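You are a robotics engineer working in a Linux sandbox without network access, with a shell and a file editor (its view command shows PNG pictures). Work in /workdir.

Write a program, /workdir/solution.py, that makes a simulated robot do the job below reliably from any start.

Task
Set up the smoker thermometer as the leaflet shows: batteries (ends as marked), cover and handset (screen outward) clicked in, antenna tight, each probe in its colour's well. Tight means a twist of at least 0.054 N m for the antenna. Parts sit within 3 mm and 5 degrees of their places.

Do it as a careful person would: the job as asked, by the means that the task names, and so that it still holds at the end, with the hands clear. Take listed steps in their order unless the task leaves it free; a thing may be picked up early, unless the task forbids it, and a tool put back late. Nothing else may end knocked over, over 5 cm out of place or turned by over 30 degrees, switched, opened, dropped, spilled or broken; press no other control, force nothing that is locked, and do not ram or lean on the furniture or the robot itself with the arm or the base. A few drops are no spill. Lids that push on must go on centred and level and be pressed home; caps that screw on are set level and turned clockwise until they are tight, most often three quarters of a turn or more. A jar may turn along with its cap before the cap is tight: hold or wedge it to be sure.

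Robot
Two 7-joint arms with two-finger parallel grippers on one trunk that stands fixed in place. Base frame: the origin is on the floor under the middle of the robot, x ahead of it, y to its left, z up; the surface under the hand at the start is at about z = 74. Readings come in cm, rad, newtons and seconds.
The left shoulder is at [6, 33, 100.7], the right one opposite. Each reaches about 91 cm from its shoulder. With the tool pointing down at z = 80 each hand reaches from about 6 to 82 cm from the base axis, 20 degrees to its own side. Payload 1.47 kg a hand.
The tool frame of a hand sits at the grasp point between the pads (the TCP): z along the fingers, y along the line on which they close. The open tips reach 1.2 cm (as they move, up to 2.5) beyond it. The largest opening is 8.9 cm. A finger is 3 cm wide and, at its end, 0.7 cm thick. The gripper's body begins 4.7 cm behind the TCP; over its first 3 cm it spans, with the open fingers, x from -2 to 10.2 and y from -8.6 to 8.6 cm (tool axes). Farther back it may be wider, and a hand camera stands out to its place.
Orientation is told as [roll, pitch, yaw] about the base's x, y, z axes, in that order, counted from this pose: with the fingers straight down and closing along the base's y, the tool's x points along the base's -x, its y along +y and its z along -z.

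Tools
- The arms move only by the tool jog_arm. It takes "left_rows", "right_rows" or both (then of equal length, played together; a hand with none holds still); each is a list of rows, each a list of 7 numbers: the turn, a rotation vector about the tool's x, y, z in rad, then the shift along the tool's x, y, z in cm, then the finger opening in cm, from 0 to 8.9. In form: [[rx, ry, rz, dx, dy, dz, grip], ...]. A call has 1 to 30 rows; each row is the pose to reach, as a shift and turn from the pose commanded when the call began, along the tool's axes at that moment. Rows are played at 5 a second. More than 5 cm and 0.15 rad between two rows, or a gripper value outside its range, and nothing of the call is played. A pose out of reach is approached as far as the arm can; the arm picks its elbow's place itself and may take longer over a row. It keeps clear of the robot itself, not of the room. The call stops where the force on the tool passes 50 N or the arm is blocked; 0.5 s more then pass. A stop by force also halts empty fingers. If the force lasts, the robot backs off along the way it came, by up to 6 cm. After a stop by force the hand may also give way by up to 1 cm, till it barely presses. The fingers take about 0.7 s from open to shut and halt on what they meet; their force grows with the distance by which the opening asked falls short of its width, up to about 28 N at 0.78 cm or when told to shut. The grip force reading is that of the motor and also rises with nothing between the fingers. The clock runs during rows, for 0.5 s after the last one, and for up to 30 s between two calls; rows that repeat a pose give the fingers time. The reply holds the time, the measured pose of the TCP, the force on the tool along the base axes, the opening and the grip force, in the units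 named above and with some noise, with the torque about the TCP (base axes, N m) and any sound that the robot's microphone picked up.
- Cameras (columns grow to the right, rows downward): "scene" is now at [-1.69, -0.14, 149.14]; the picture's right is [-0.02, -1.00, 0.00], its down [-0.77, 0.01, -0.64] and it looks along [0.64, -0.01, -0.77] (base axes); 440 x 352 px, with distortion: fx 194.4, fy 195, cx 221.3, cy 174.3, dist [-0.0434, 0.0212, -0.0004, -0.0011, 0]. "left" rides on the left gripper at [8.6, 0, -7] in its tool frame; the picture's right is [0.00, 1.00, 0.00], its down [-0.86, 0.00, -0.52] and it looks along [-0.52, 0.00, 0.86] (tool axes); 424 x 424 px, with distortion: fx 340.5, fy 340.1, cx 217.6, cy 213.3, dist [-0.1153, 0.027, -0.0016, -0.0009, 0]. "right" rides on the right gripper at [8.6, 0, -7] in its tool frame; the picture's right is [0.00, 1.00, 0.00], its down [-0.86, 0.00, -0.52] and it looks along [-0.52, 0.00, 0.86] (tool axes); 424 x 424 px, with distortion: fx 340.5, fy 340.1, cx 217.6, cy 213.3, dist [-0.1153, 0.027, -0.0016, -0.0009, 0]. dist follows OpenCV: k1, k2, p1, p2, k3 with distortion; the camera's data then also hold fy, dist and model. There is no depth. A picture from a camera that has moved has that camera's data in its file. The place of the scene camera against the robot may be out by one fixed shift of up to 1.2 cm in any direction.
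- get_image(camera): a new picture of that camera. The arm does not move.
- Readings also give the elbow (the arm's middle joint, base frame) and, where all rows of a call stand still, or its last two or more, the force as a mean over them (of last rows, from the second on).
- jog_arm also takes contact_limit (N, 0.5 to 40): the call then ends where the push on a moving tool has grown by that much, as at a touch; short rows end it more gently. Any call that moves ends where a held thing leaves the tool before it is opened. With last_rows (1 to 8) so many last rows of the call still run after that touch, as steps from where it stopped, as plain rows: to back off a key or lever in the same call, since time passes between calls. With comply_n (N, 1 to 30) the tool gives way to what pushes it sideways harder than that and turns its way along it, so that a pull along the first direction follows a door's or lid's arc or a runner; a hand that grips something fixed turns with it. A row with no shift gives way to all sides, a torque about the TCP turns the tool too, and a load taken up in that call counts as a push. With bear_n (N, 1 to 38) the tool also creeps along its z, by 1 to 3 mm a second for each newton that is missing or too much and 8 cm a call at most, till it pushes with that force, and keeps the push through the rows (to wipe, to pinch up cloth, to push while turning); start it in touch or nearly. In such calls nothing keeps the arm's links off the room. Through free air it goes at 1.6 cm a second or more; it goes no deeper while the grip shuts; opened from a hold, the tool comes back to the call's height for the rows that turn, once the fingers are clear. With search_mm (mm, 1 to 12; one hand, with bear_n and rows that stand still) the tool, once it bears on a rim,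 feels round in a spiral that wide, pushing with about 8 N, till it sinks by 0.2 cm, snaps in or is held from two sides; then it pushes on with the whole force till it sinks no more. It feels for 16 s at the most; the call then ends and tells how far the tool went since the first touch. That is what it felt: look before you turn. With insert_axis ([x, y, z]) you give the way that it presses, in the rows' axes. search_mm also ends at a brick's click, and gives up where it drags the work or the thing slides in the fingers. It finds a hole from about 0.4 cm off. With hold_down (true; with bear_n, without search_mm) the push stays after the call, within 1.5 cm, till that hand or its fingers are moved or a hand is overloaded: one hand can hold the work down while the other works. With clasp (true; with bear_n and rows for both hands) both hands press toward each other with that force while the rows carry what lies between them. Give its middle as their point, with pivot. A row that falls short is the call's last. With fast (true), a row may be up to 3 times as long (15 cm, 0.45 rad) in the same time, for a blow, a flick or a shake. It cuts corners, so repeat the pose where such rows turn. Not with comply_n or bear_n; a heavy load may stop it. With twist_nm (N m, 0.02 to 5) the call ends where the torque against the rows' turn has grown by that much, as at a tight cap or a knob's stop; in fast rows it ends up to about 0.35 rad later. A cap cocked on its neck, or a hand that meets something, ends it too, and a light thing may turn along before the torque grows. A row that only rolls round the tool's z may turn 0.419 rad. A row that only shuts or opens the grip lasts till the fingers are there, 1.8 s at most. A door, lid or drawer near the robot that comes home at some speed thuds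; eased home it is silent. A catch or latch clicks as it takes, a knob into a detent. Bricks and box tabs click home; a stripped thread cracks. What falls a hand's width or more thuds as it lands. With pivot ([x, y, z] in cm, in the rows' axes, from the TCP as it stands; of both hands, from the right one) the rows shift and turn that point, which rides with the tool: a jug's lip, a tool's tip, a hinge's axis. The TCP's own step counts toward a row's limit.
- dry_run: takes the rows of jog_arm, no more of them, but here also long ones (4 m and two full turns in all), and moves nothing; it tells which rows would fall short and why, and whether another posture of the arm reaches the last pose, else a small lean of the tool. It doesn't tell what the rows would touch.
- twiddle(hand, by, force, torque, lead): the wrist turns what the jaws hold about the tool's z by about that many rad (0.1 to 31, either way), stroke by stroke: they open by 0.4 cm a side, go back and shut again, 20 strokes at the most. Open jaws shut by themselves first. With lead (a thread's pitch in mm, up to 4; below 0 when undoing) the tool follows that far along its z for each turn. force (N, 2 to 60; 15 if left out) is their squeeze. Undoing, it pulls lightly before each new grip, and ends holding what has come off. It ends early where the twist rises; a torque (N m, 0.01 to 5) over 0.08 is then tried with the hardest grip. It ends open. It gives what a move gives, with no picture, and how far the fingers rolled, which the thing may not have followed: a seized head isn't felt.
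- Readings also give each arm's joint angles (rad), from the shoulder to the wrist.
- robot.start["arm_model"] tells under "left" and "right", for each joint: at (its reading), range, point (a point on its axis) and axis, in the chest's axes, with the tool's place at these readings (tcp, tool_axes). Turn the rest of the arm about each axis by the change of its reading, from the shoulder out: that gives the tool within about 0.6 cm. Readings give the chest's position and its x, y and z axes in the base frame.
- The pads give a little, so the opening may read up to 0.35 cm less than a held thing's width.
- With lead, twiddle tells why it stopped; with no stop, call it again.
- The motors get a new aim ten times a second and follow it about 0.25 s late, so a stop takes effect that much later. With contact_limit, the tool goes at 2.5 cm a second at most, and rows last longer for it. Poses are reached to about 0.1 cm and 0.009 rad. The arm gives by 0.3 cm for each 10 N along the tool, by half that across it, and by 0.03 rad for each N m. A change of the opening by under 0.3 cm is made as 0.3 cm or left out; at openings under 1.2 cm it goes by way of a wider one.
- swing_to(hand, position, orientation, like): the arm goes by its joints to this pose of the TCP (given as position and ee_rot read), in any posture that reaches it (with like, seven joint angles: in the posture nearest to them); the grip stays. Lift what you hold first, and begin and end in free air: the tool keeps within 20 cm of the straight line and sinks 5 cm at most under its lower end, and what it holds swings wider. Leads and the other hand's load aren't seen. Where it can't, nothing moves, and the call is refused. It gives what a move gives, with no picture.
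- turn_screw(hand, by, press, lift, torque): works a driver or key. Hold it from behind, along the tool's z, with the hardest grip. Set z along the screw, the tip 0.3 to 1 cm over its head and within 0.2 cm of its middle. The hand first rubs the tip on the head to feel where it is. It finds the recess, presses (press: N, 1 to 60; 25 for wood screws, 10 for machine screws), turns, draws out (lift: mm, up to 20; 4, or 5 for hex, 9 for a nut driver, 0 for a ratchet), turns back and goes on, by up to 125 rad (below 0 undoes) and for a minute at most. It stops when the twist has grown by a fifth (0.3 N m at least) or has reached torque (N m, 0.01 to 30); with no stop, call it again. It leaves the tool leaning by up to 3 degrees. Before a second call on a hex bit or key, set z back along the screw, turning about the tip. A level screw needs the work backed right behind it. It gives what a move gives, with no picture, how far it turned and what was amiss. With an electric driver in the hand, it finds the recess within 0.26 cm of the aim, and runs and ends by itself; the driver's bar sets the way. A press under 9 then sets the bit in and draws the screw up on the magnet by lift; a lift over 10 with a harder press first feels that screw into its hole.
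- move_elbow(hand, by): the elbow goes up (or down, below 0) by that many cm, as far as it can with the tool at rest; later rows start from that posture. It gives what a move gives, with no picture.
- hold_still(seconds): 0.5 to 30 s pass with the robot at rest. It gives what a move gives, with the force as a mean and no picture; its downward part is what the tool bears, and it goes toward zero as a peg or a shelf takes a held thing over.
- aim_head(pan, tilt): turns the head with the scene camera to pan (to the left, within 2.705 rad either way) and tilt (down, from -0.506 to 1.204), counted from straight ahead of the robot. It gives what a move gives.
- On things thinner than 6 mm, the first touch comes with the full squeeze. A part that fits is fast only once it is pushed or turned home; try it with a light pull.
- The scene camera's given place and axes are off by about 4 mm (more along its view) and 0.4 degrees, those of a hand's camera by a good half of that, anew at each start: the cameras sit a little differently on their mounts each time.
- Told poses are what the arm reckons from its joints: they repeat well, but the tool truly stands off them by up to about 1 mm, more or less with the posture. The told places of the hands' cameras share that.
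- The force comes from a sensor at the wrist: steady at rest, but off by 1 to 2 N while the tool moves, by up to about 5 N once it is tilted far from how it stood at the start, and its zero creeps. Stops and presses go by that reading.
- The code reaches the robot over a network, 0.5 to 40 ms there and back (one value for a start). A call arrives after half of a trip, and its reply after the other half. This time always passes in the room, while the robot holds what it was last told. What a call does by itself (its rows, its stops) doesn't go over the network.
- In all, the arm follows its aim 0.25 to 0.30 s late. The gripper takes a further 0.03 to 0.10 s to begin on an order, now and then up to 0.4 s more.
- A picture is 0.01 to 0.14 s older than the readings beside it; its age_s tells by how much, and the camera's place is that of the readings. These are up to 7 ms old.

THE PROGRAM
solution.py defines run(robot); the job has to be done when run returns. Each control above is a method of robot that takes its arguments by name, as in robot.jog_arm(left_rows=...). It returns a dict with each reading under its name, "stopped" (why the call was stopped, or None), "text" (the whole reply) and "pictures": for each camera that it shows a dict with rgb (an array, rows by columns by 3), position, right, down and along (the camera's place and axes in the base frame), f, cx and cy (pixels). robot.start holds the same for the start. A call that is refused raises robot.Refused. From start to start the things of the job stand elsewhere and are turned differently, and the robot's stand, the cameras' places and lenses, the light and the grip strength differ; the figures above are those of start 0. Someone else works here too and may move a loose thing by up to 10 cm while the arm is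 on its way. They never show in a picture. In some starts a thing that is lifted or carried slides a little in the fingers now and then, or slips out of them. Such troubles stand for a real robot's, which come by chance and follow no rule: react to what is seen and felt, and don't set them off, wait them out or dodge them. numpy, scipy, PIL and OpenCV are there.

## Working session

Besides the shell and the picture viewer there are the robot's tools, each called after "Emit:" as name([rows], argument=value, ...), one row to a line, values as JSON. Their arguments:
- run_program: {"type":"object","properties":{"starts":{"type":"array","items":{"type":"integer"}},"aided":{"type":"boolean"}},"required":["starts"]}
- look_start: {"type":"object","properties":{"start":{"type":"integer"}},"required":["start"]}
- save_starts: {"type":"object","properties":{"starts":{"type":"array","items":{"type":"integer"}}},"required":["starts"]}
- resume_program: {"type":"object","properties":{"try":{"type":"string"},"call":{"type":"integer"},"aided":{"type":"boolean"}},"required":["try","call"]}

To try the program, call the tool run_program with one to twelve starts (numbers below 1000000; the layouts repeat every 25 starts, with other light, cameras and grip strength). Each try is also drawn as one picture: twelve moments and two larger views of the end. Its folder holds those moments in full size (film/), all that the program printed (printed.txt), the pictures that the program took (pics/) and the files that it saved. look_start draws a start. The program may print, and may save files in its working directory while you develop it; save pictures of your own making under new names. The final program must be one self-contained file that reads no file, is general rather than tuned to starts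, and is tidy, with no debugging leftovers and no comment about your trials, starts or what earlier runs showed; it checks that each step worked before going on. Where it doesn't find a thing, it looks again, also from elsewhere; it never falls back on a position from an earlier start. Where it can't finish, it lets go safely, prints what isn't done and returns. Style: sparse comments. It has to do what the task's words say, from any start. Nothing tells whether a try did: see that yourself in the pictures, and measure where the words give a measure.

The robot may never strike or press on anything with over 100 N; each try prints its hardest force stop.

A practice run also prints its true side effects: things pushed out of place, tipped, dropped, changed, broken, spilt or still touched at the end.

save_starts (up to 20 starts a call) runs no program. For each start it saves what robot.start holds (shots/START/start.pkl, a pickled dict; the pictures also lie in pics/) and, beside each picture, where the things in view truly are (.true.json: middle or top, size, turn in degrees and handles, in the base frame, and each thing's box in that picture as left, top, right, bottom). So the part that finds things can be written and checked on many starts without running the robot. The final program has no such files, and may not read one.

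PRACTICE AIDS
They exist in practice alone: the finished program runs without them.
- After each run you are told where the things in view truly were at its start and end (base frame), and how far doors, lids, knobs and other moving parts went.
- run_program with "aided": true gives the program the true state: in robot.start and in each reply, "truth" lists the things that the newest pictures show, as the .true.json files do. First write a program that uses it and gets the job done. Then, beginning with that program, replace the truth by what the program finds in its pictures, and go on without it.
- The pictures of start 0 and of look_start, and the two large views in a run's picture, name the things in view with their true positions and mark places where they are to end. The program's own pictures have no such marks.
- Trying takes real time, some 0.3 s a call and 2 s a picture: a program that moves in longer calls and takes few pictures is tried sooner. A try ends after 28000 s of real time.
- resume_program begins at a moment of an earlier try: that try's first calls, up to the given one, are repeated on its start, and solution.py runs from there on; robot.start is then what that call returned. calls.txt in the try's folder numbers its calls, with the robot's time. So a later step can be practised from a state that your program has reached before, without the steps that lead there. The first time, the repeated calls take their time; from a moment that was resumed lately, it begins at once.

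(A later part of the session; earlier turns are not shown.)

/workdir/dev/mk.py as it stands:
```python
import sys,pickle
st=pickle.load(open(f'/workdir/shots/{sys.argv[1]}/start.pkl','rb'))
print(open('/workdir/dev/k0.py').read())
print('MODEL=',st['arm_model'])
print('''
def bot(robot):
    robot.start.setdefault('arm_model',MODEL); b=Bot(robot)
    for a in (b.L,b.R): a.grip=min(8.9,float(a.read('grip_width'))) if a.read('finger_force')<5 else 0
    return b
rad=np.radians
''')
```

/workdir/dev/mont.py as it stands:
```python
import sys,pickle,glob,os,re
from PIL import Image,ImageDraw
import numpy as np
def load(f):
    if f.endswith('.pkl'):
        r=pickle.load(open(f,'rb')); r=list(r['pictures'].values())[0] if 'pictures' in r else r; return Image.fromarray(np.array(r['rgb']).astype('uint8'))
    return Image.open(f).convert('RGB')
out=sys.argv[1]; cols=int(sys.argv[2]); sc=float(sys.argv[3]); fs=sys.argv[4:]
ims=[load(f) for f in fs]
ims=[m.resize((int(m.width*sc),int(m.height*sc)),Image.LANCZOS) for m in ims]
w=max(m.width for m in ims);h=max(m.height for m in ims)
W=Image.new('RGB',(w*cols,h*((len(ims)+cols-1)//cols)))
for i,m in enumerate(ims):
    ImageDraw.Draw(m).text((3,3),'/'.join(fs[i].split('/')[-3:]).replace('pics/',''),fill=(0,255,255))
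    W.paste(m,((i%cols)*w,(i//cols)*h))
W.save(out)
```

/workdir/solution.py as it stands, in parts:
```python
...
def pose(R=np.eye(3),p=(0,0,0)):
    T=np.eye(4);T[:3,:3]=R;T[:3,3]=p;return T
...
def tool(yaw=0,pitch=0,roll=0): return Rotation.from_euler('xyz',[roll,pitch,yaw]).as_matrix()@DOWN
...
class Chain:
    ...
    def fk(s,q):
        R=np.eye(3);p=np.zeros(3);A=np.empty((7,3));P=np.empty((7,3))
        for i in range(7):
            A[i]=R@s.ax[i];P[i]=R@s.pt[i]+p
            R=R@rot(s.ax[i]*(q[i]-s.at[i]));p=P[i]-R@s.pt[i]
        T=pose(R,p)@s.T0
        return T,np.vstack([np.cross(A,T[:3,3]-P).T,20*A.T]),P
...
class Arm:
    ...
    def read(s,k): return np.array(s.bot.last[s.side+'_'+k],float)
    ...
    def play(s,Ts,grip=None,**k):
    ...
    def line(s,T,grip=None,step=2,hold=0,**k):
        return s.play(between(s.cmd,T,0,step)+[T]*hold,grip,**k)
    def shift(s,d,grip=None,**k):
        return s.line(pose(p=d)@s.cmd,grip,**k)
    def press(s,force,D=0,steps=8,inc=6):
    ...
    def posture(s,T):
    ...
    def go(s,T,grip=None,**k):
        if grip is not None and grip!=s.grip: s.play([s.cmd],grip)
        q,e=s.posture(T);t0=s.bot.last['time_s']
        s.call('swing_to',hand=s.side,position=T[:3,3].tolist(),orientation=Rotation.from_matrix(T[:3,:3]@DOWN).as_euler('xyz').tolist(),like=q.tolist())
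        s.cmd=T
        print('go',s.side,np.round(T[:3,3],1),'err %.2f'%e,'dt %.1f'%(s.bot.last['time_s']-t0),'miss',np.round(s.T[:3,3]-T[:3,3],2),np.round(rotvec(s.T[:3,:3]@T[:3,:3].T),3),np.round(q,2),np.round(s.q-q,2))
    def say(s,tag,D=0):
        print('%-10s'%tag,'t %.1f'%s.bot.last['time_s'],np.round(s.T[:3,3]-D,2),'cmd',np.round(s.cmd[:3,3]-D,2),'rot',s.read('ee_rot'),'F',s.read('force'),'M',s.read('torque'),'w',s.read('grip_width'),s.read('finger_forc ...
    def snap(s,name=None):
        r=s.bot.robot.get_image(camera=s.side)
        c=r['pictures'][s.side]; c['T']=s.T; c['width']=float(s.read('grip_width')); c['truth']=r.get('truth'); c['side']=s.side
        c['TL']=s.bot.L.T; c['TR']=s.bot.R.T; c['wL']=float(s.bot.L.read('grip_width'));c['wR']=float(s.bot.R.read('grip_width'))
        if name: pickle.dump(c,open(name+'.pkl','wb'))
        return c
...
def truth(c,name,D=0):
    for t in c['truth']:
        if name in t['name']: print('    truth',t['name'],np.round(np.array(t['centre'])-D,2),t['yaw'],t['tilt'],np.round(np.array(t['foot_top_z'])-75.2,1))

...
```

View /workdir/v/a.png

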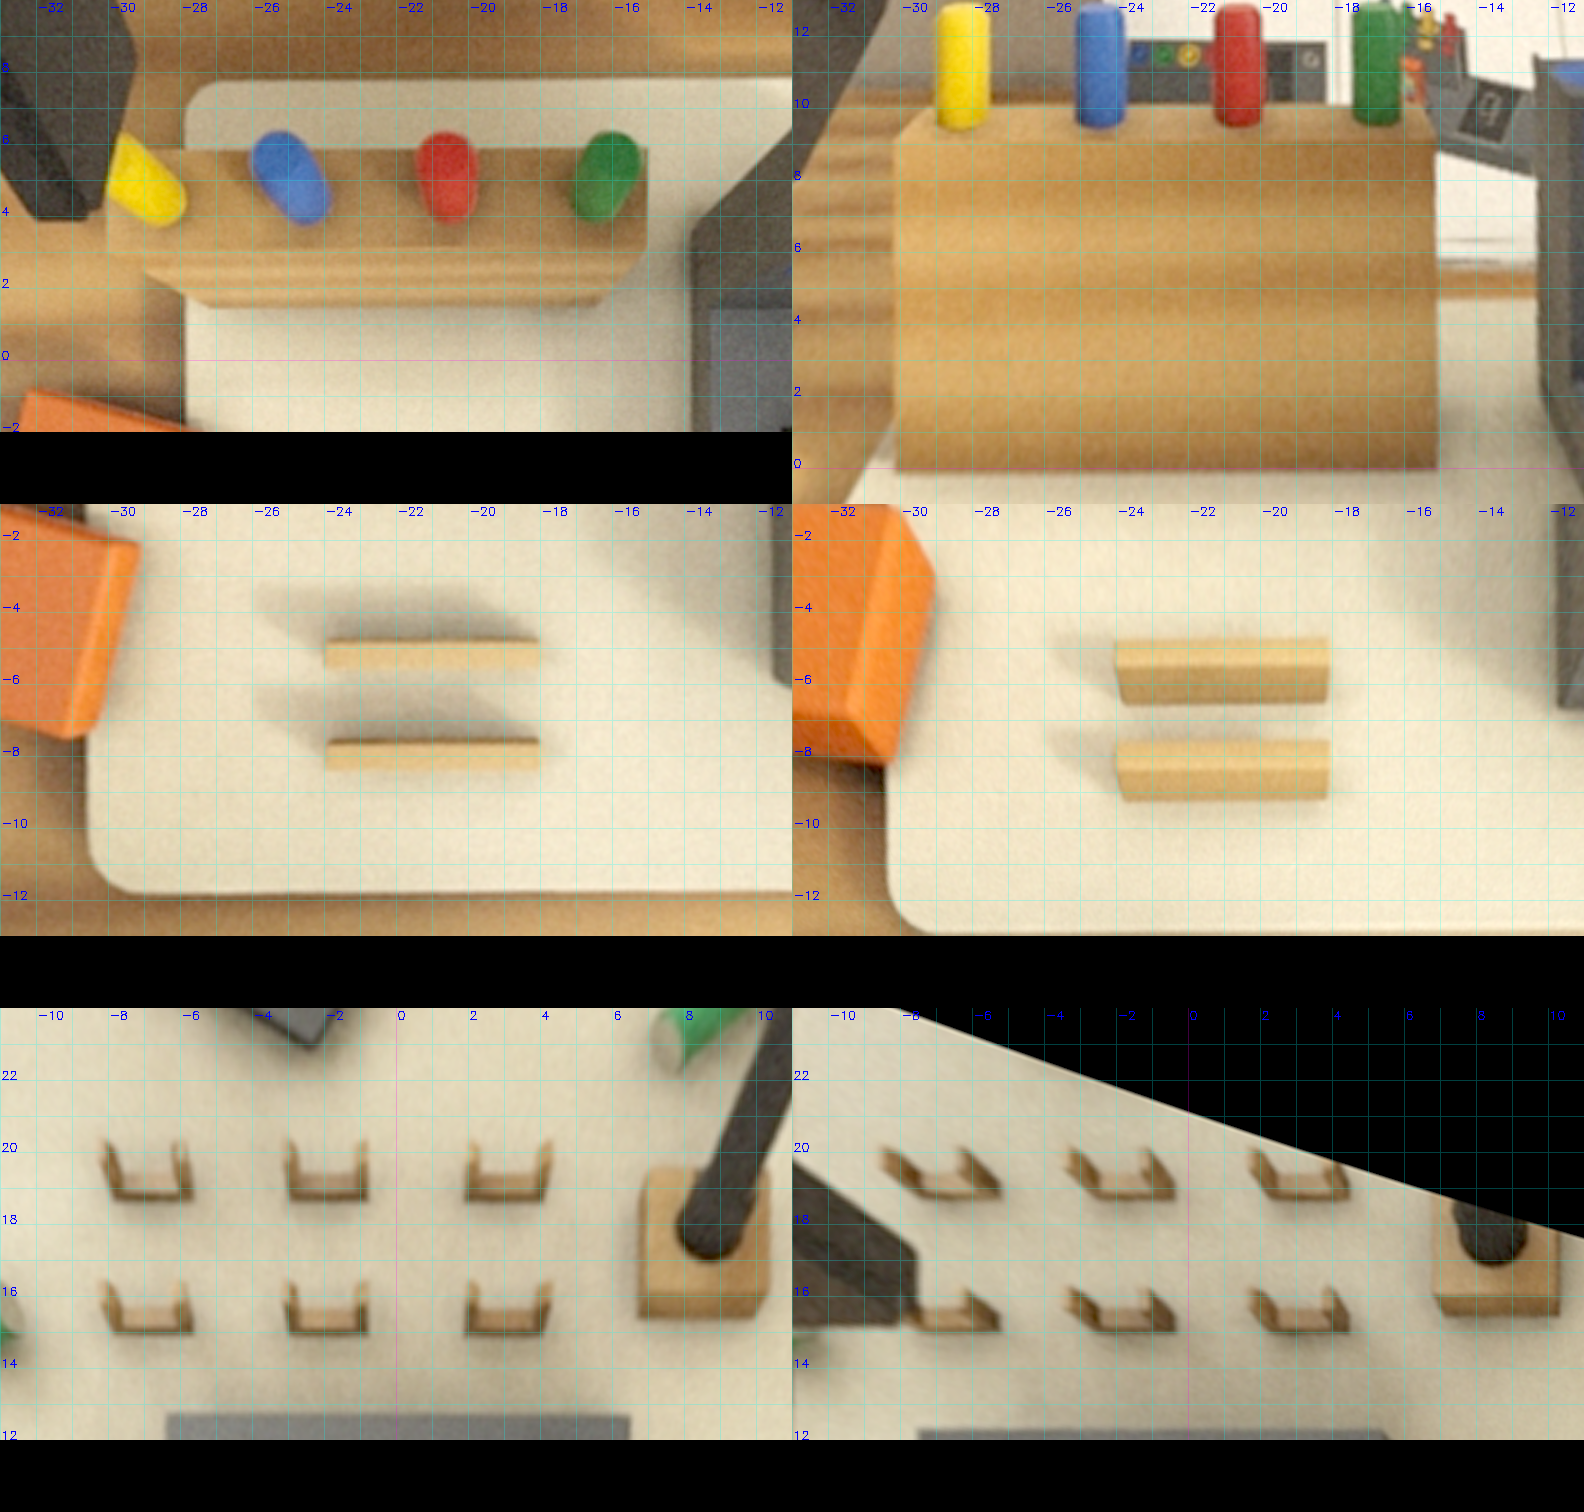

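```bash
cd /workdir && python3 dev/mk.py 1 > solution.py && cat >> solution.py <<'EOF'

def frame(x,z,p):
    x=np.array(x,float);z=np.array(z,float);return pose(np.c_[x,np.cross(z,x),z],p)
def run(robot):
    b=bot(robot);L=b.L;R=b.R
    D=np.array([59.2,-5.5,75.2]);L.verb=R.verb=300
    H=D+[-2.2,-29,0]
    R.go(pose(tool(rad(5)),H+[-.4,0,14]),7);c=R.snap('h0');truth(c,'handset',D)
    R.line(pose(tool(rad(5)),H+[-.4,0,2.5]),hold=3,contact_limit=5);R.say('down',D);R.snap('h1')
    R.play([R.cmd],0);R.say('shut',D)
    R.shift([-3,0,12],hold=2);c=R.snap('h2');truth(c,'handset',D)
    C=np.array([42,-2,86.]);s=np.sqrt(.5);n=np.array([0,s,-s]);u=np.array([0,s,s])
    R.go(frame(u,n,C-1.6*n))
    L.go(frame(n,-u,C+14*u),7.5);c=L.snap('h3');truth(c,'handset',C)
    R.go(frame(-u,n,C-1.6*n));c=L.snap('h4');truth(c,'handset',C)
    L.line(frame(n,-u,C+9*u),hold=2);L.snap('h5');R.snap('h6')
    r=robot.get_image(camera='scene');pickle.dump(r['pictures']['scene'],open('h7.pkl','wb'))
    L.play([L.cmd])
EOF
```

```text
(no output)
```

Emit:
run_program(starts=[1], aided=true)

```text
start 1: the program ran to its end; ended at 37 s after 19 calls; force stops 0; side effects: dock handset is still touched; picture: runs/014_start1/film.png
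truly, at the start (base frame, cm): red probe middle [63.7, -26.0, 81.6], turned -90.0 degrees; yellow probe middle [63.7, -34.0, 81.6], turned -90.0 degrees; green probe middle [63.7, -22.0, 81.6], turned -90.0 degrees; blue probe middle [63.7, -30.0, 81.6], turned -90.0 degrees; battery middle [40.6, 5.4, 74.7], turned -72.0 degrees; battery middle [77.9, 27.7, 74.7], turned -42.0 degrees; battery middle [75.1, -5.4, 74.7], turned -92.0 degrees; battery cover middle [51.9, 22.4, 76.3], turned -23.0 degrees; antenna middle [67.7, 12.0, 79.1], turned -90.0 degrees; handset middle [57.0, -34.5, 76.1], turned 95.0 degrees; thermometer dock middle [59.2, -5.5, 80.4], turned -90.0 degrees; cream prep board middle [59.2, -5.5, 79.2], turned -90.0 degrees
truly, at the end (base frame, cm): red probe middle [63.7, -26.0, 81.6], turned -90.0 degrees; yellow probe middle [63.7, -34.0, 81.6], turned -90.0 degrees; green probe middle [63.7, -22.0, 81.6], turned -90.0 degrees; blue probe middle [63.7, -30.0, 81.6], turned -90.0 degrees; battery middle [40.6, 5.4, 74.7], turned -72.0 degrees; battery middle [75.1, -5.4, 74.7], turned -92.0 degrees; battery cover middle [51.9, 22.4, 76.3], turned -23.0 degrees; handset middle [42.0, -1.6, 86.3], turned -180.0 degrees; thermometer dock middle [59.2, -5.5, 80.4], turned -90.0 degrees; cream prep board middle [59.2, -5.5, 79.2], turned -90.0 degrees; thermometer leaflet middle [85.1, -13.2, 87.3], turned -93.0 degrees
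go right [ 56.6 -34.5  89.2] err 0.00 dt 6.9 miss [ 0.   -0.02 -0.03] [ 0.  0. -0.] [-0.03  0.2   0.    2.02 -0.    0.92  3.02] [ 0.02 -0.   -0.02  0.    0.01  0.   -0.01]
    truth handset [ -2.2 -29.    0.9] 95.0 90 [0.  1.8]
down       t 13.7 [ -2.61 -28.97   2.54] cmd [ -2.6 -29.    2.5] rot [0.    0.    0.087] F [ 0.1 -0.4  0.2] M [0.06 0.02 0.  ] w 7.0 0.0
shut       t 15.3 [ -2.59 -28.97   2.57] cmd [ -2.6 -29.    2.5] rot [-0.002  0.     0.087] F [ 0.  -0.3  2.7] M [-0.01  0.07  0.  ] w 5.6 27.4
    truth handset [ -5.2 -28.9  12.9] 95.0 90 [11.9 13.8]
go right [42.  -3.1 87.1] err 0.00 dt 6.3 miss [-0.03  0.03  0.01] [-0.    -0.001 -0.004] [ 2.13 -0.42 -1.59  2.5   0.85  0.36 -1.88] [-0.01 -0.04  0.01  0.01 -0.06 -0.03  0.05]
go left [42.   7.9 95.9] err 0.00 dt 4.9 miss [ 0.04 -0.04 -0.02] [0.003 0.004 0.   ] [ 0.32 -0.22  0.    2.46  1.02  0.91  1.22] [ 0.02  0.   -0.02 -0.   -0.01 -0.    0.01]
    truth handset [ 0.  -0.2 -0.3] 0.0 135 [ 7.1 13.9]
go right [42.  -3.1 87.1] err 0.01 dt 5.0 miss [-0.02  0.02  0.02] [-0.005  0.002  0.002] [0.48 0.03 0.   2.45 1.3  0.71 0.99] [ 0.11  0.   -0.11 -0.   -0.01  0.    0.01]
    truth handset [-0.1  0.4  0.3] -179.0 45 [ 7.7 14.5]
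```

```bash
cd /workdir && python3 dev/mont.py v/a.png 4 1 runs/014_start1/h[0-7].pkl; cat runs/014_start1/calls.txt
```

```text
1 1.0 s jog_arm
2 7.9 s swing_to
3 7.9 s get_image
4 13.7 s jog_arm
5 13.8 s get_image
6 15.3 s jog_arm
7 17.6 s jog_arm
8 17.7 s get_image
9 23.9 s swing_to
10 24.9 s jog_arm
11 29.8 s swing_to
12 29.8 s get_image
13 34.8 s swing_to
14 34.8 s get_image
15 36.4 s jog_arm
16 36.4 s get_image
17 36.5 s get_image
18 36.5 s get_image
19 37.3 s jog_arm
```

View /workdir/v/a.png

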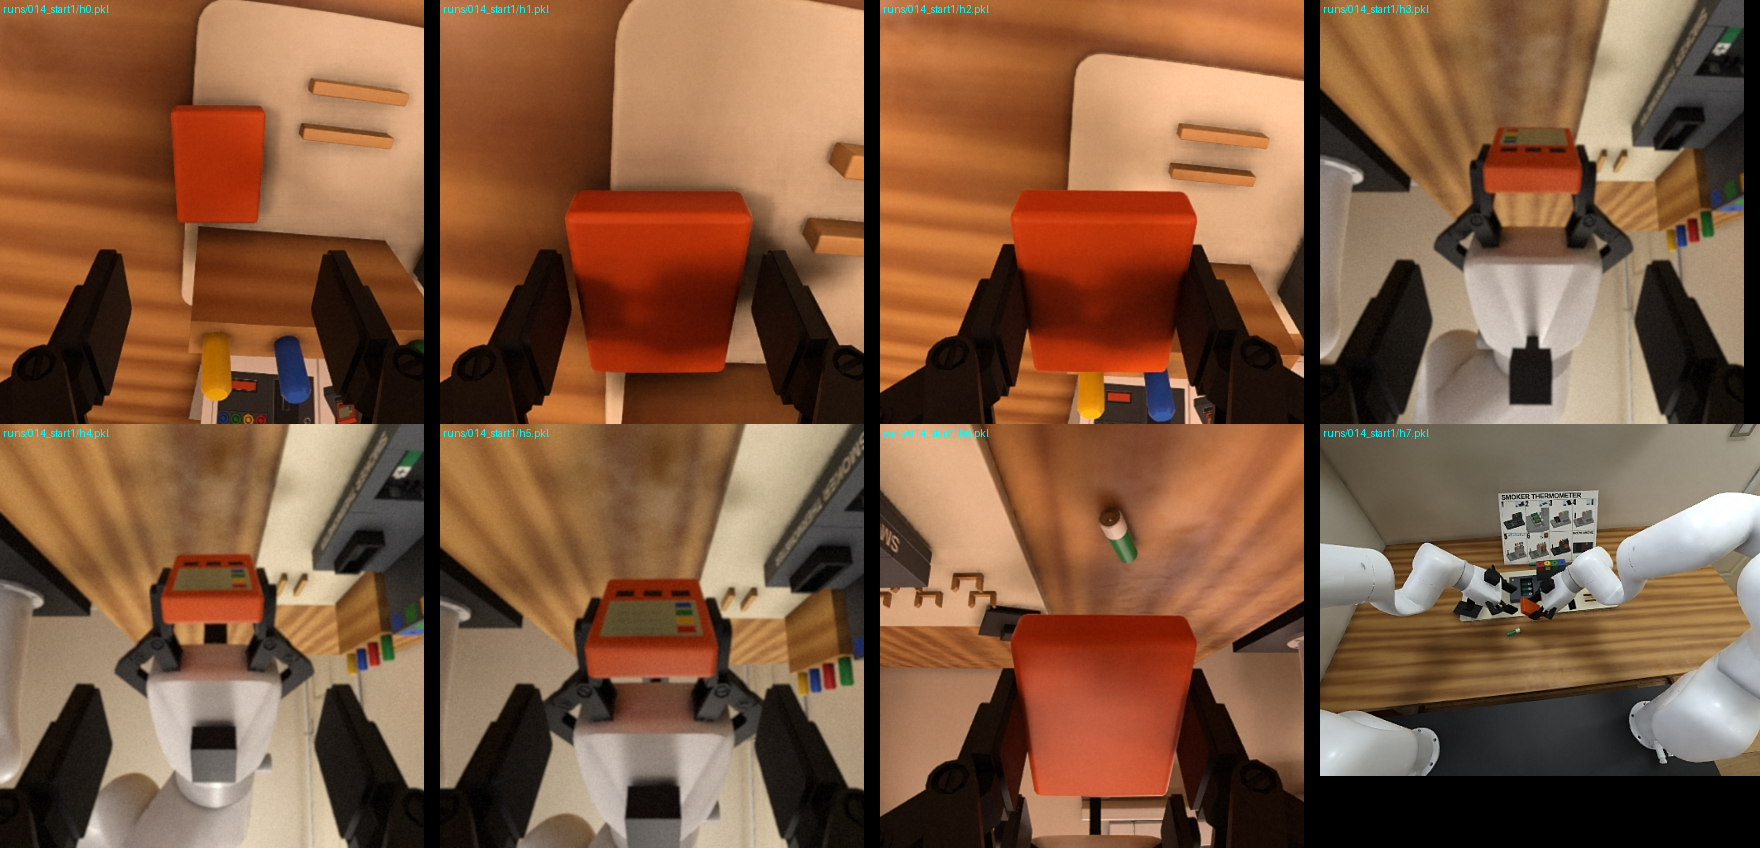

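```bash
cd /workdir && python3 dev/mk.py 1 > solution.py && cat >> solution.py <<'EOF'

def frame(x,z,p):
    x=np.array(x,float);z=np.array(z,float);return pose(np.c_[x,np.cross(z,x),z],p)
def run(robot):
    b=bot(robot);L=b.L;R=b.R
    D=np.array([59.2,-5.5,75.2]);L.verb=R.verb=300
    C=np.array([42,-2,86.]);s=np.sqrt(.5);n=np.array([0,s,-s]);u=np.array([0,s,s])
    L.line(frame(n,-u,C+4.6*u),hold=2,contact_limit=5);L.say('near',C);R.say('R',C);L.snap('h5')
    L.play([L.cmd],0);L.say('shut',C);R.say('R',C)
    R.play([R.cmd],7.5);R.shift(-5*n,hold=2);L.say('alone',C);c=L.snap('h6');truth(c,'handset',C)
    R.go(pose(tool(0),D+[-20,-30,30]))
    P=D+[-3.02,-5.85,0]
    L.go(pose(tool(0),P+[0,0,20]))
    L.line(pose(tool(0),P+[0,0,13.5]),hold=3);c=L.snap('h7');truth(c,'handset',P);L.say('over',P)
    L.shift([0,0,-3],contact_limit=2,step=.15);L.say('touch',P);c=L.snap('h8');truth(c,'handset',P)
    L.press(25,P);c=L.snap('h9');truth(c,'handset',P);truth(c,'dock',D)
EOF
```

```text
(no output)
```

Emit:
resume_program(try="014_start1", call=19, aided=true)

```text
start 1: the program crashed; ended at 48 s after 8 calls; force stops 0; side effects: dock handset is still touched; picture: runs/015_start1/film.png
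truly, at the start (base frame, cm): red probe middle [63.7, -26.0, 81.6], turned -90.0 degrees; yellow probe middle [63.7, -34.0, 81.6], turned -90.0 degrees; green probe middle [63.7, -22.0, 81.6], turned -90.0 degrees; blue probe middle [63.7, -30.0, 81.6], turned -90.0 degrees; battery middle [40.6, 5.4, 74.7], turned -72.0 degrees; battery middle [77.9, 27.7, 74.7], turned -42.0 degrees; battery middle [75.1, -5.4, 74.7], turned -92.0 degrees; battery cover middle [51.9, 22.4, 76.3], turned -23.0 degrees; antenna middle [67.7, 12.0, 79.1], turned -90.0 degrees; handset middle [57.0, -34.5, 76.1], turned 95.0 degrees; thermometer dock middle [59.2, -5.5, 80.4], turned -90.0 degrees; cream prep board middle [59.2, -5.5, 79.2], turned -90.0 degrees
truly, at the end (base frame, cm): red probe middle [63.7, -26.0, 81.6], turned -90.0 degrees; yellow probe middle [63.7, -34.0, 81.6], turned -90.0 degrees; green probe middle [63.7, -22.0, 81.6], turned -90.0 degrees; blue probe middle [63.7, -30.0, 81.6], turned -90.0 degrees; battery middle [40.6, 5.4, 74.7], turned -72.0 degrees; battery middle [75.1, -5.4, 74.7], turned -92.0 degrees; battery cover middle [51.9, 22.4, 76.3], turned -23.0 degrees; antenna middle [67.7, 12.0, 79.1], turned -90.0 degrees; handset middle [42.1, -1.7, 86.2], turned -180.0 degrees; thermometer dock middle [59.2, -5.5, 80.4], turned -90.0 degrees; cream prep board middle [59.2, -5.5, 79.2], turned -90.0 degrees
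near       t 40.0 [0.01 3.26 3.27] cmd [0.   3.25 3.25] rot [ 0.004 -0.791 -1.567] F [-0.2  0.2 -0.4] M [-0.07 -0.03  0.02] w 7.49 0.0
R          t 40.0 [-0.01 -1.13  1.14] cmd [-0.01 -1.14  1.14] rot [ 0.004 -0.78   1.571] F [ 0.3 -0.1  0.2] M [-0.17 -0.01  0.03] w 5.6 27.4
shut       t 41.8 [-0.04  3.3   3.28] cmd [0.   3.25 3.25] rot [ 0.    -0.787 -1.569] F [-2.5  1.4  0.6] M [ 0.   -0.03 -0.07] w 5.6 28.0
R          t 41.8 [ 0.1  -1.16  1.07] cmd [-0.01 -1.14  1.14] rot [ 0.002 -0.784  1.564] F [ 2.9 -1.4 -1.1] M [-0.16  0.07  0.  ] w 5.6 28.1
alone      t 44.5 [0.04 3.26 3.27] cmd [0.   3.25 3.25] rot [ 0.    -0.789 -1.567] F [ 0.   0.1 -0.3] M [-0.02 -0.01  0.  ] w 5.6 27.7
    truth handset [0.1 0.3 0.2] -180.0 45 [ 7.6 14.4]
go right [ 39.2 -35.5 105.2] err 0.05 dt 3.1 miss [ 0.   -0.01  0.02] [-0.002 -0.004  0.002] [-0.1  -0.5   0.02  2.27  0.01  1.37  3.05] [-0.01 -0.    0.01  0.    0.   -0.   -0.  ]
Traceback (most recent call last):
  File "solution.py", line 145, in run
    L.go(pose(tool(0),P+[0,0,20]))
    ~~~~^^^^^^^^^^^^^^^^^^^^^^^^^^
  File "solution.py", line 101, in go
    s.call('swing_to',hand=s.side,position=T[:3,3].tolist(),orientation=Rotation.from_matrix(T[:3,:3]@DOWN).as_euler('xyz').tolist(),like=q.tolist())
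    ~~~~~~^^^^^^^^^^^^^^^^^^^^^^^^^^^^^^^^^^^^^^^^^^^^^^^^^^^^^^^^^^^^^^^^^^^^^^^^^^^^^^^^^^^^^^^^^^^^^^^^^^^^^^^^^^^^^^^^^^^^^^^^^^^^^^^^^^^^^^^^^^^
  File "solution.py", line 55, in call
    r=s.bot.last=getattr(s.bot.robot,name)(**k)
                 ~~~~~~~~~~~~~~~~~~~~~~~~~^^^^^
Refused: it found no way there; nothing moved
```

```bash
cd /workdir && cat runs/015_start1/calls.txt | tail -9; python3 dev/mk.py 1 > solution.py && cat >> solution.py <<'EOF'

def run(robot):
    b=bot(robot);L=b.L;R=b.R
    D=np.array([59.2,-5.5,75.2]);L.verb=R.verb=300
    P=D+[-3.02,-5.85,0]
    G=pose(tool(0),P+[0,0,20]);q1,e=L.posture(G);q0=L.q;print(q0,q1,e)
    for u in np.linspace(0,1,11):
        T=L.chain.fk(q0+(q1-q0)*u)[0];print(np.round(T[:3,3],1),np.round((T@[11,0,-7,1])[:3],1),np.round(T[:3,2],2))
    def attempt(tag,T):
        try: L.go(T);print(tag,'ok');return True
        except robot.Refused as e: print(tag,e);return False
    attempt('up',pose(p=[0,0,8])@L.cmd)
    if not attempt('a',G):
        attempt('vert',pose(tool(rad(-90)),L.cmd[:3,3]))
        if not attempt('b',G):
            attempt('spin',pose(tool(0),L.cmd[:3,3]))
            if not attempt('c',G): L.line(G)
    L.line(pose(tool(0),P+[0,0,13.5]),hold=3);c=L.snap('h7');truth(c,'handset',P);L.say('over',P)
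    L.shift([0,0,-3],contact_limit=2,step=.15);L.say('touch',P);c=L.snap('h8');truth(c,'handset',P)
    L.press(25,P);c=L.snap('h9');truth(c,'handset',P);truth(c,'dock',D)
EOF
```

```text
18 36.5 s get_image
19 37.3 s jog_arm
20 40.0 s jog_arm
21 40.1 s get_image
22 41.8 s jog_arm
23 43.0 s jog_arm
24 44.5 s jog_arm
25 44.6 s get_image
26 47.6 s swing_to
```

Emit:
resume_program(try="015_start1", call=26, aided=true)

```text
start 1: the program ran to its end; ended at 72 s after 18 calls; force stops 0; side effects: dock handset is still touched; picture: runs/016_start1/film.png
truly, at the start (base frame, cm): red probe middle [63.7, -26.0, 81.6], turned -90.0 degrees; yellow probe middle [63.7, -34.0, 81.6], turned -90.0 degrees; green probe middle [63.7, -22.0, 81.6], turned -90.0 degrees; blue probe middle [63.7, -30.0, 81.6], turned -90.0 degrees; battery middle [40.6, 5.4, 74.7], turned -72.0 degrees; battery middle [77.9, 27.7, 74.7], turned -42.0 degrees; battery middle [75.1, -5.4, 74.7], turned -92.0 degrees; battery cover middle [51.9, 22.4, 76.3], turned -23.0 degrees; antenna middle [67.7, 12.0, 79.1], turned -90.0 degrees; handset middle [57.0, -34.5, 76.1], turned 95.0 degrees; thermometer dock middle [59.2, -5.5, 80.4], turned -90.0 degrees; cream prep board middle [59.2, -5.5, 79.2], turned -90.0 degrees
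truly, at the end (base frame, cm): red probe middle [63.7, -26.0, 81.6], turned -90.0 degrees; yellow probe middle [63.7, -34.0, 81.6], turned -90.0 degrees; green probe middle [63.7, -22.0, 81.6], turned -90.0 degrees; blue probe middle [63.7, -30.0, 81.6], turned -90.0 degrees; battery middle [40.6, 5.4, 74.7], turned -72.0 degrees; battery cover middle [51.9, 22.4, 76.3], turned -23.0 degrees; antenna middle [67.7, 12.0, 79.1], turned -90.0 degrees; handset middle [56.1, -11.3, 81.9], turned -89.0 degrees; thermometer dock middle [59.0, -5.5, 80.5], turned -90.0 degrees; cream prep board middle [59.2, -5.5, 79.2], turned -90.0 degrees; thermometer leaflet middle [85.1, -13.2, 87.3], turned -93.0 degrees
.] [ 0.5  -0.16  0.    2.38  1.05  0.8   1.34] [-0.08 -0.    0.08 -0.    0.01  0.01 -0.01]
up ok
a it found no way there; nothing moved
go left [42.   1.3 97.2] err 0.00 dt 2.0 miss [-0.01 -0.03  0.05] [0.    0.    0.002] [0.72 0.03 0.   1.99 0.   1.12 2.29] [-0.08 -0.    0.09 -0.   -0.    0.    0.01]
vert ok
go left [ 56.2 -11.4  95.2] err 0.01 dt 6.1 miss [ 0.01 -0.04  0.03] [-0.002  0.002  0.002] [ 0.72  0.78  0.    0.96  0.    1.4  -2.42] [-0.01  0.    0.01 -0.01 -0.01  0.01  0.  ]
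b ok
    truth handset [-0.08  0.05  9.3 ] -90.0 0 [ 5.4 13.2]
over       t 58.9 [1.000e-02 3.000e-02 1.349e+01] cmd [ 0.   0.  13.5] rot [0.    0.003 0.004] F [ 0.1 -0.1 -0.9] M [0.02 0.02 0.  ] w 5.6 27.9
  [jog_arm] ["stopped in row 11 (left hand): the force on the tool changed by as much as was asked; the commanded pose now lies on the row's line, as far along as the tool got"]
touch      t 61.7 [ 0.06  0.02 12.29] cmd [ 0.    0.   12.29] rot [0.    0.002 0.004] F [ 0.4  0.7 -0.1] M [ 0.07  0.01 -0.01] w 5.6 27.8
    truth handset [-0.08 -0.05  8.1 ] -90.0 0 [ 4.2 12. ]
press      t 62.9 [-0.02  0.18 11.85] cmd [-0.12  0.1  11.87] rot [-0.002 -0.005  0.   ] F [ 3.5 -0.3 -1.1] M [-0.01 -0.17 -0.09] w 5.6 27.7
press      t 64.0 [1.000e-02 1.900e-01 1.149e+01] cmd [-0.14  0.18 11.45] rot [-0.002 -0.003  0.   ] F [ 3.  -0.5 -0.8] M [ 0.   -0.19 -0.08] w 5.6 27.4
press      t 65.2 [-0.09  0.21 11.07] cmd [-0.18  0.24 11.03] rot [-0.003 -0.005  0.002] F [ 3.6 -0.9 -0.3] M [-0.02 -0.19 -0.07] w 5.6 27.7
press      t 66.4 [-0.08  0.22 11.04] cmd [-0.2   0.3  10.61] rot [-0.003 -0.003  0.002] F [ 2.1 -0.6  4.5] M [ 0.08 -0.03 -0.03] w 5.6 28.2
press      t 67.6 [-0.09  0.21 11.03] cmd [-0.27  0.36 10.19] rot [-0.003 -0.005  0.002] F [ 1.8 -0.1  9.2] M [ 0.2   0.05 -0.04] w 5.6 28.0
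press      t 68.7 [-0.1   0.18 11.02] cmd [-0.34  0.44  9.77] rot [-0.007 -0.009  0.002] F [ 0.9  0.7 13.6] M [ 0.15  0.04 -0.03] w 5.6 28.3
  [jog_arm] ['heard: snap']
press      t 69.9 [-0.11  0.18 10.91] cmd [-0.44  0.55  9.35] rot [-0.007 -0.011  0.002] F [ 3.1 -1.8 16.3] M [ 0.29  0.1  -0.03] w 5.6 27.8
press      t 71.1 [-0.09  0.16 10.88] cmd [-0.48  0.57  8.93] rot [-0.01  -0.013  0.002] F [ 0.5 -0.5 22.3] M [0.31 0.13 0.01] w 5.6 27.9
eased      t 72.1 [-0.05  0.07 10.89] cmd [ 0.    0.   10.88] rot [-0.005 -0.004  0.007] F [-0.9  2.8  1.1] M [-0.12 -0.22  0.11] w 5.6 27.1
    truth handset [-0.08  0.05  6.7 ] -89.0 0 [ 2.8 10.6]
    truth thermometer dock [-0.2  0.   5.3] -90.0 0 [ 0.  10.5]
```

```bash
cd /workdir && sed -n '/^def run/,$p' runs/010_start8/solution.py; cat runs/010_start8/calls.txt | awk '{printf "%s:%s ", $1, substr($4,1,3)}'; echo; cat runs/016_start1/calls.txt | tail -19| awk '{printf "%s:%s ", $1, substr($4,1,3)}'; grep -v -e '^go' -e press runs/010_start8/printed.txt | cut -c1-150 | tail -32
```

```text
def run(robot):
    b=Bot(robot);L=b.L;R=b.R
    D=np.array([59.2,-5.5,75.2]);rad=np.radians
    for (x,y,z,yaw),sx in zip([(11.4,27,.7,154),(2.9,17.5,1.1,-90),(-2.1,17.5,1.1,90)],(2.7,-2.7,0)):
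        L.go(pose(tool(rad(yaw)),D+[x,y,14]),3)
        L.line(pose(tool(rad(yaw)),D+[x,y,z+2.1]),hold=1)
        L.play([L.cmd],0);L.say('shut',D)
        L.shift([0,0,12],step=3)
        L.go(pose(tool(rad(-90)),D+[sx,4.5,14]))
        L.line(pose(tool(rad(-90)),D+[sx,4.5,6]),hold=1)
        L.line(pose(tool(rad(-90)),D+[sx,4.5,4.55]),contact_limit=3,step=.2);L.say('touch',D)
        L.play([L.cmd],1.9);L.say('open',D)
        L.shift([0,0,2]);truth(L.snap(),'battery',D)
        L.play([L.cmd],0)
        L.shift([0,0,-2],contact_limit=2,step=.2);L.say('touch',D)
        L.press(18,D)
        L.shift([0,0,9]);truth(L.snap(),'battery',D)
    L.go(pose(tool(rad(83-90)),D+[-1,27.9,14]),4)
    L.line(pose(tool(rad(83-90)),D+[-1,27.9,7]),hold=3);L.snap('c0')
    L.line(pose(tool(rad(83-90)),D+[-1,27.9,3.4]),hold=1)
    L.play([L.cmd],0);L.say('shut',D)
    L.shift([0,0,12],step=3)
    L.go(pose(tool(0),D+[-14,8,20]));L.call('hold_still',seconds=.5);L.snap('c1')
    R.go(pose(tool(rad(90),rad(-60)),D+[-14,-8,16]));R.snap('c2')
    L.line(pose(tool(0,0,rad(-40)),D+[-14,8,20]),hold=3);R.snap('c3')
    L.line(pose(tool(rad(90),rad(40)),D+[-14,8,20]),hold=3);R.snap('c4')
    R.go(pose(tool(0),D+[-20,-30,30]))
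    L.go(pose(tool(0),D+[0,4.5,16]))
    L.line(pose(tool(0),D+[0,4.5,8]),hold=3);c=L.snap('c5');truth(c,'cover',D)
    L.shift([0,0,-3],contact_limit=2,step=.2);L.say('touch',D)
    L.press(24,D)
    L.play([L.cmd],3);L.shift([0,0,8]);c=L.snap('c6');truth(c,'cover',D);truth(c,'dock',D)
1:jog 2:swi 3:jog 4:jog 5:jog 6:swi 7:jog 8:jog 9:jog 10:jog 11:get 12:jog 13:jog 14:jog 15:jog 16:jog 17:jog 18:jog 19:jog 20:jog 21:jog 22:get 23:jog 24:swi 25:jog 26:jog 27:jog 28:swi 29:jog 30:jog 31:jog 32:jog 33:get 34:jog 35:jog 36:jog 37:jog 38:jog 39:jog 40:jog 41:jog 42:jog 43:jog 44:get 45:jog 46:swi 47:jog 48:jog 49:jog 50:swi 51:jog 52:jog 53:jog 54:jog 55:get 56:jog 57:jog 58:jog 59:jog 60:jog 61:jog 62:jog 63:jog 64:jog 65:jog 66:get 67:jog 68:swi 69:jog 70:get 71:jog 72:jog 73:jog 74:swi 75:hol 76:get 77:swi 78:get 79:jog 80:get 81:jog 82:get 83:swi 84:swi 85:jog 86:get 87:jog 88:jog 89:jog 90:jog 91:jog 92:jog 93:jog 94:jog 95:jog 96:get 
25:get 26:swi 27:swi 28:swi 29:swi 30:jog 31:get 32:jog 33:get 34:jog 35:jog 36:jog 37:jog 38:jog 39:jog 40:jog 41:jog 42:jog 43:get     truth battery [ 3.  17.5  1.1] -90.0 24 [0.2 2.1]
    truth battery cover [-1.  27.9  1.1] 83.0 0 [0.  2.2]
touch      t 48.5 [-2.69  4.54  4.56] cmd [-2.7   4.5   4.55] rot [ 0.     0.002 -1.567] F [ 0.2 -0.5  0.3] M [0.08 0.06 0.  ] w 0.0 22.7
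eased      t 56.5 [-2.67  4.49  3.61] cmd [-2.7   4.5   3.61] rot [ 0.     0.    -1.568] F [ 0.  -0.1  0.3] M [ 0.   -0.02  0.  ] w 0.0 23.0
    truth battery [2.6 4.5 1.9] -90.0 4 [1.1 2.7]
    truth battery [-2.1 17.5  1.1] 90.0 6 [0.3 1.9]
    truth battery [ 3.  17.5  1.1] -90.0 24 [0.2 2.1]
    truth battery cover [-1.  27.9  1.1] 83.0 0 [0.  2.2]
shut       t 67.0 [-2.1  17.54  3.15] cmd [-2.1 17.5  3.2] rot [0.    0.    1.571] F [0.5 0.2 0.5] M [-0.02 -0.01  0.03] w 1.4 27.5
  [jog_arm] ['stopped in row 8 (left hand): the force on the tool changed ']
touch      t 77.0 [-0.02  4.53  4.58] cmd [0.   4.5  4.58] rot [-0.002 -0.002 -1.576] F [0.3 0.4 0.1] M [0.01 0.04 0.02] w 1.4 28.1
open       t 78.0 [-0.02  4.53  4.58] cmd [0.   4.5  4.58] rot [-0.002 -0.002 -1.567] F [0.5 0.  0.2] M [-0.01  0.08  0.01] w 1.88 0.0
    truth battery [2.6 4.5 1.9] -90.0 4 [1.1 2.7]
    truth battery [0.  4.4 2.5] -90.0 7 [1.7 3.3]
    truth battery [ 2.9 17.5  1.1] -90.0 16 [0.2 2. ]
    truth battery cover [-1.  27.9  1.1] 83.0 0 [0.  2.2]
  [jog_arm] ['stopped in row 7 (left hand): the force on the tool changed ']
touch      t 81.9 [0.03 4.56 5.58] cmd [0.   4.5  5.58] rot [-0.002 -0.002 -1.567] F [0.  0.2 0.6] M [-0.05 -0.02  0.  ] w 0.0 22.9
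  [jog_arm] ['heard: snap']
eased      t 89.9 [0.   4.52 5.01] cmd [0.   4.5  4.97] rot [-0.002 -0.002 -1.568] F [-0.3 -0.4  1.4] M [0.05 0.06 0.  ] w 0.0 22.4
    truth battery [2.6 4.5 1.9] -90.0 4 [1.1 2.7]
    truth battery [-0.1  4.4  1.9] -90.0 9 [1.1 2.7]
    truth battery [ 2.9 17.5  1.1] -90.0 15 [0.2 2. ]
    truth battery cover [-1.  27.9  1.1] 83.0 0 [0.  2.2]
shut       t 103.6 [-0.94 27.87  3.5 ] cmd [-1.  27.9  3.4] rot [ 0.004  0.    -0.124] F [ 0.4 -0.6  2.4] M [ 0.07 -0.01  0.  ] w 1.4 27.8
    truth battery cover [-0.1  4.5  5.6] 90.0 0 [4.5 6.7]
  [jog_arm] ['stopped in row 13 (left hand): the force on the tool changed']
touch      t 131.1 [0.   4.5  5.75] cmd [0.   4.5  5.75] rot [0. 0. 0.] F [ 0.3 -0.2  0.7] M [0.04 0.03 0.  ] w 1.4 27.7
  [jog_arm] ['heard: snap']
eased      t 137.9 [-0.06  4.5   5.61] cmd [0.   4.5  5.61] rot [-0.003 -0.007  0.   ] F [-0.5  0.1  0.5] M [-0.11 -0.23  0.02] w 1.4 27.6
    truth battery cover [-0.1  4.5  3.2] 90.0 0 [2.1 4.3]
    truth thermometer dock [-0.1  0.   5.2] -90.0 0 [ 0.  10.5]
```

```bash
cd /workdir && python3 dev/mk.py 8 > solution.py && cat >> solution.py <<'EOF'

def run(robot):
    import io,contextlib
    b=bot(robot);L=b.L;R=b.R
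    w=float(L.read('grip_width'));wr=float(R.read('grip_width'))
    D=np.array([59.2,-5.5,75.2]);A=L
    box=[(0,0,0),(.15,0,0),(.3,0,0),(-.15,0,0),(-.3,0,0),(0,.15,0),(0,.3,0),(0,-.15,0),(0,-.3,0),(0,0,3),(0,0,-6),(0,0,0)]
    if wr<2: A=R;what='green';P=[4.3,-7.25];z0,z1=22.9,21;yaw=0;offs=[(0,0,0)]+[(d,0,0) for d in(.15,.25,.35,-.15,-.25,-.35)]+[(0,d,0) for d in(.15,.25,.35,-.15,-.25,-.35)]
    elif w>5: what='handset';P=[-3.0,-5.85];z0,z1=12.9,11.3;yaw=0;offs=box
    elif w<1.33: what='antenna';P=[3.9,9.8];z0,z1=11.3,10.45;yaw=270;offs=[(d,0,0) for d in(.6,-.6)]+[(0,d,0) for d in(.6,-.6)]+[(d,0,0) for d in(.45,-.45)]+[(0,d,0) for d in(.45,-.45)]+[(d,0,0) for d in(.3,-.3)]+[(0,d,0) for d in(.3,-.3)]+[(.15,0,0)]
    elif L.T[2,3]-75.2>7: what='cover';P=[0,4.5];z0,z1=6.9,5.72;yaw=0;offs=box
    else: what='battery';P=[2.7,4.5];z0,z1=6,4.5;yaw=-90;offs=box
    for dx,dy,da in offs:
        T=pose(tool(rad(yaw+da)),D+[P[0]+dx,P[1]+dy,z0])
        with contextlib.redirect_stdout(io.StringIO()):
            A.line(T,hold=2);F0=A.read('force')
            r=A.shift([0,0,z1-z0],contact_limit=2.5,step=.15)
        p=A.T[:3,3]-D;print((dx,dy,da),'stop' if r['stopped'] else 'free',np.round(p-[*P,0],2),np.round(A.read('force')-F0,1))
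        with contextlib.redirect_stdout(io.StringIO()): A.line(T,step=.5)
        if A.read('force')[2]-F0[2]<-3: print('stuck',A.read('force'));break
    c=A.snap();truth(c,what,D);truth(c,'dock',D)
EOF
```

```text
(no output)
```

Emit:
resume_program(try="010_start8", call=7, aided=true)

```text
start 8: the program ran to its end; ended at 72 s after 37 calls; force stops 0; side effects: dock cell0 is still touched; picture: runs/017_start8/film.png
truly, at the start (base frame, cm): red probe middle [63.7, -26.0, 81.6], turned -90.0 degrees; yellow probe middle [63.7, -34.0, 81.6], turned -90.0 degrees; green probe middle [63.7, -22.0, 81.6], turned -90.0 degrees; blue probe middle [63.7, -30.0, 81.6], turned -90.0 degrees; battery middle [70.6, 21.5, 75.9], turned 154.0 degrees; battery middle [57.1, 12.0, 76.3], turned 90.0 degrees; battery middle [62.1, 12.0, 76.3], turned -90.0 degrees; battery cover middle [58.2, 22.4, 76.3], turned 83.0 degrees; antenna middle [67.7, 12.0, 79.1], turned -90.0 degrees; handset middle [46.0, -32.2, 75.8], turned 102.0 degrees; thermometer dock middle [59.2, -5.5, 80.4], turned -90.0 degrees; cream prep board middle [59.2, -5.5, 79.2], turned -90.0 degrees
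truly, at the end (base frame, cm): red probe middle [63.7, -26.0, 81.6], turned -90.0 degrees; yellow probe middle [63.7, -34.0, 81.6], turned -90.0 degrees; green probe middle [63.7, -22.0, 81.6], turned -90.0 degrees; blue probe middle [63.7, -30.0, 81.6], turned -90.0 degrees; battery middle [61.9, -1.1, 79.2], turned -90.0 degrees; battery middle [57.1, 12.0, 76.3], turned 90.0 degrees; battery middle [62.1, 12.0, 76.3], turned -90.0 degrees; battery cover middle [58.2, 22.4, 76.3], turned 83.0 degrees; antenna middle [67.7, 12.0, 79.1], turned -90.0 degrees; handset middle [46.0, -32.2, 75.8], turned 102.0 degrees; thermometer dock middle [59.2, -5.5, 80.4], turned -90.0 degrees; cream prep board middle [59.2, -5.5, 79.2], turned -90.0 degrees; thermometer leaflet middle [86.2, -4.3, 87.3], turned -87.0 degrees
(0, 0, 0) stop [0.02 0.03 4.57] [0.7 0.2 0.4]
(0.15, 0, 0) free [0.17 0.01 4.56] [-0.3  0.4  0.3]
(0.3, 0, 0) free [ 0.31 -0.02  4.55] [-0.1  0.7  1.4]
(-0.15, 0, 0) free [-0.1   0.01  4.57] [0.6 0.  0.7]
(-0.3, 0, 0) free [-0.23  0.01  4.57] [ 0.7 -0.4  0.2]
(0, 0.15, 0) stop [0.01 0.1  4.58] [-0.9 -1.   0.9]
(0, 0.3, 0) stop [0.02 0.23 5.2 ] [ 0.  -0.3 -0.2]
(0, -0.15, 0) stop [ 0.1  -0.07  5.42] [-0.5  0.1  0.8]
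(0, -0.3, 0) stop [ 0.05 -0.3   5.53] [-0.3  0.2  0.8]
(0, 0, 3) free [0.03 0.05 4.58] [-0.2  1.4  0.9]
(0, 0, -6) stop [0.06 0.03 4.55] [0.1 0.1 0.7]
(0, 0, 0) free [0.04 0.05 4.55] [-1.   1.4  0.7]
    truth battery [2.7 4.4 4. ] -90.0 11 [3.1 4.8]
    truth battery [-2.1 17.5  1.1] 90.0 7 [0.3 1.9]
    truth battery [ 2.9 17.5  1.1] -90.0 7 [0.3 1.9]
    truth battery cover [-1.  27.9  1.1] 83.0 0 [0.  2.2]
    truth thermometer dock [0.  0.  5.2] -90.0 0 [ 0.  10.5]
```

Emit:
resume_program(try="010_start8", call=85, aided=true)

```text
start 8: the program ran to its end; ended at 178 s after 37 calls; force stops 0; side effects: dock lid is still touched; picture: runs/018_start8/film.png
truly, at the start (base frame, cm): red probe middle [63.7, -26.0, 81.6], turned -90.0 degrees; yellow probe middle [63.7, -34.0, 81.6], turned -90.0 degrees; green probe middle [63.7, -22.0, 81.6], turned -90.0 degrees; blue probe middle [63.7, -30.0, 81.6], turned -90.0 degrees; battery middle [70.6, 21.5, 75.9], turned 154.0 degrees; battery middle [57.1, 12.0, 76.3], turned 90.0 degrees; battery middle [62.1, 12.0, 76.3], turned -90.0 degrees; battery cover middle [58.2, 22.4, 76.3], turned 83.0 degrees; antenna middle [67.7, 12.0, 79.1], turned -90.0 degrees; handset middle [46.0, -32.2, 75.8], turned 102.0 degrees; thermometer dock middle [59.2, -5.5, 80.4], turned -90.0 degrees; cream prep board middle [59.2, -5.5, 79.2], turned -90.0 degrees
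truly, at the end (base frame, cm): red probe middle [63.7, -26.0, 81.6], turned -90.0 degrees; yellow probe middle [63.7, -34.0, 81.6], turned -90.0 degrees; green probe middle [63.7, -22.0, 81.6], turned -90.0 degrees; blue probe middle [63.7, -30.0, 81.6], turned -90.0 degrees; battery middle [62.1, 12.0, 76.3], turned -90.0 degrees; battery cover middle [59.1, -1.1, 79.7], turned 90.0 degrees; antenna middle [67.7, 12.0, 79.1], turned -88.0 degrees; handset middle [46.0, -32.2, 75.8], turned 102.0 degrees; thermometer dock middle [59.1, -5.5, 80.4], turned -90.0 degrees; cream prep board middle [59.2, -5.5, 79.2], turned -90.0 degrees; thermometer leaflet middle [86.2, -4.3, 87.3], turned -87.0 degrees
(0, 0, 0) stop [ 0.02 -0.01  6.13] [ 0.5  0.4 -0.5]
(0.15, 0, 0) stop [ 0.11 -0.02  6.27] [ 0.4 -0.5  0.4]
(0.3, 0, 0) stop [ 0.34 -0.02  6.33] [0.  0.7 0.5]
(-0.15, 0, 0) stop [-0.08 -0.03  6.17] [-0.3  0.  -0.1]
(-0.3, 0, 0) stop [-0.27 -0.02  6.34] [ 0.2 -0.2  0.6]
(0, 0.15, 0) stop [-0.03  0.05  6.02] [ 0.5 -0.8 -0.3]
(0, 0.3, 0) stop [0.02 0.28 6.31] [-0.2  0.3  0.8]
(0, -0.15, 0) stop [ 0.05 -0.1   6.2 ] [-0.1  1.1  0.2]
(0, -0.3, 0) stop [-0.01 -0.33  6.33] [-0.2 -0.2  0.7]
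(0, 0, 3) stop [ 0.03 -0.04  6.29] [-0.4 -0.4  0.7]
(0, 0, -6) stop [0.02 0.   6.3 ] [0.1 0.2 0.9]
(0, 0, 0) stop [0.02 0.02 5.74] [0.2 0.1 0.4]
    truth battery cover [-0.1  4.4  4.5] 90.0 0 [3.4 5.6]
    truth thermometer dock [-0.1  0.   5.2] -90.0 0 [ 0.  10.5]
```

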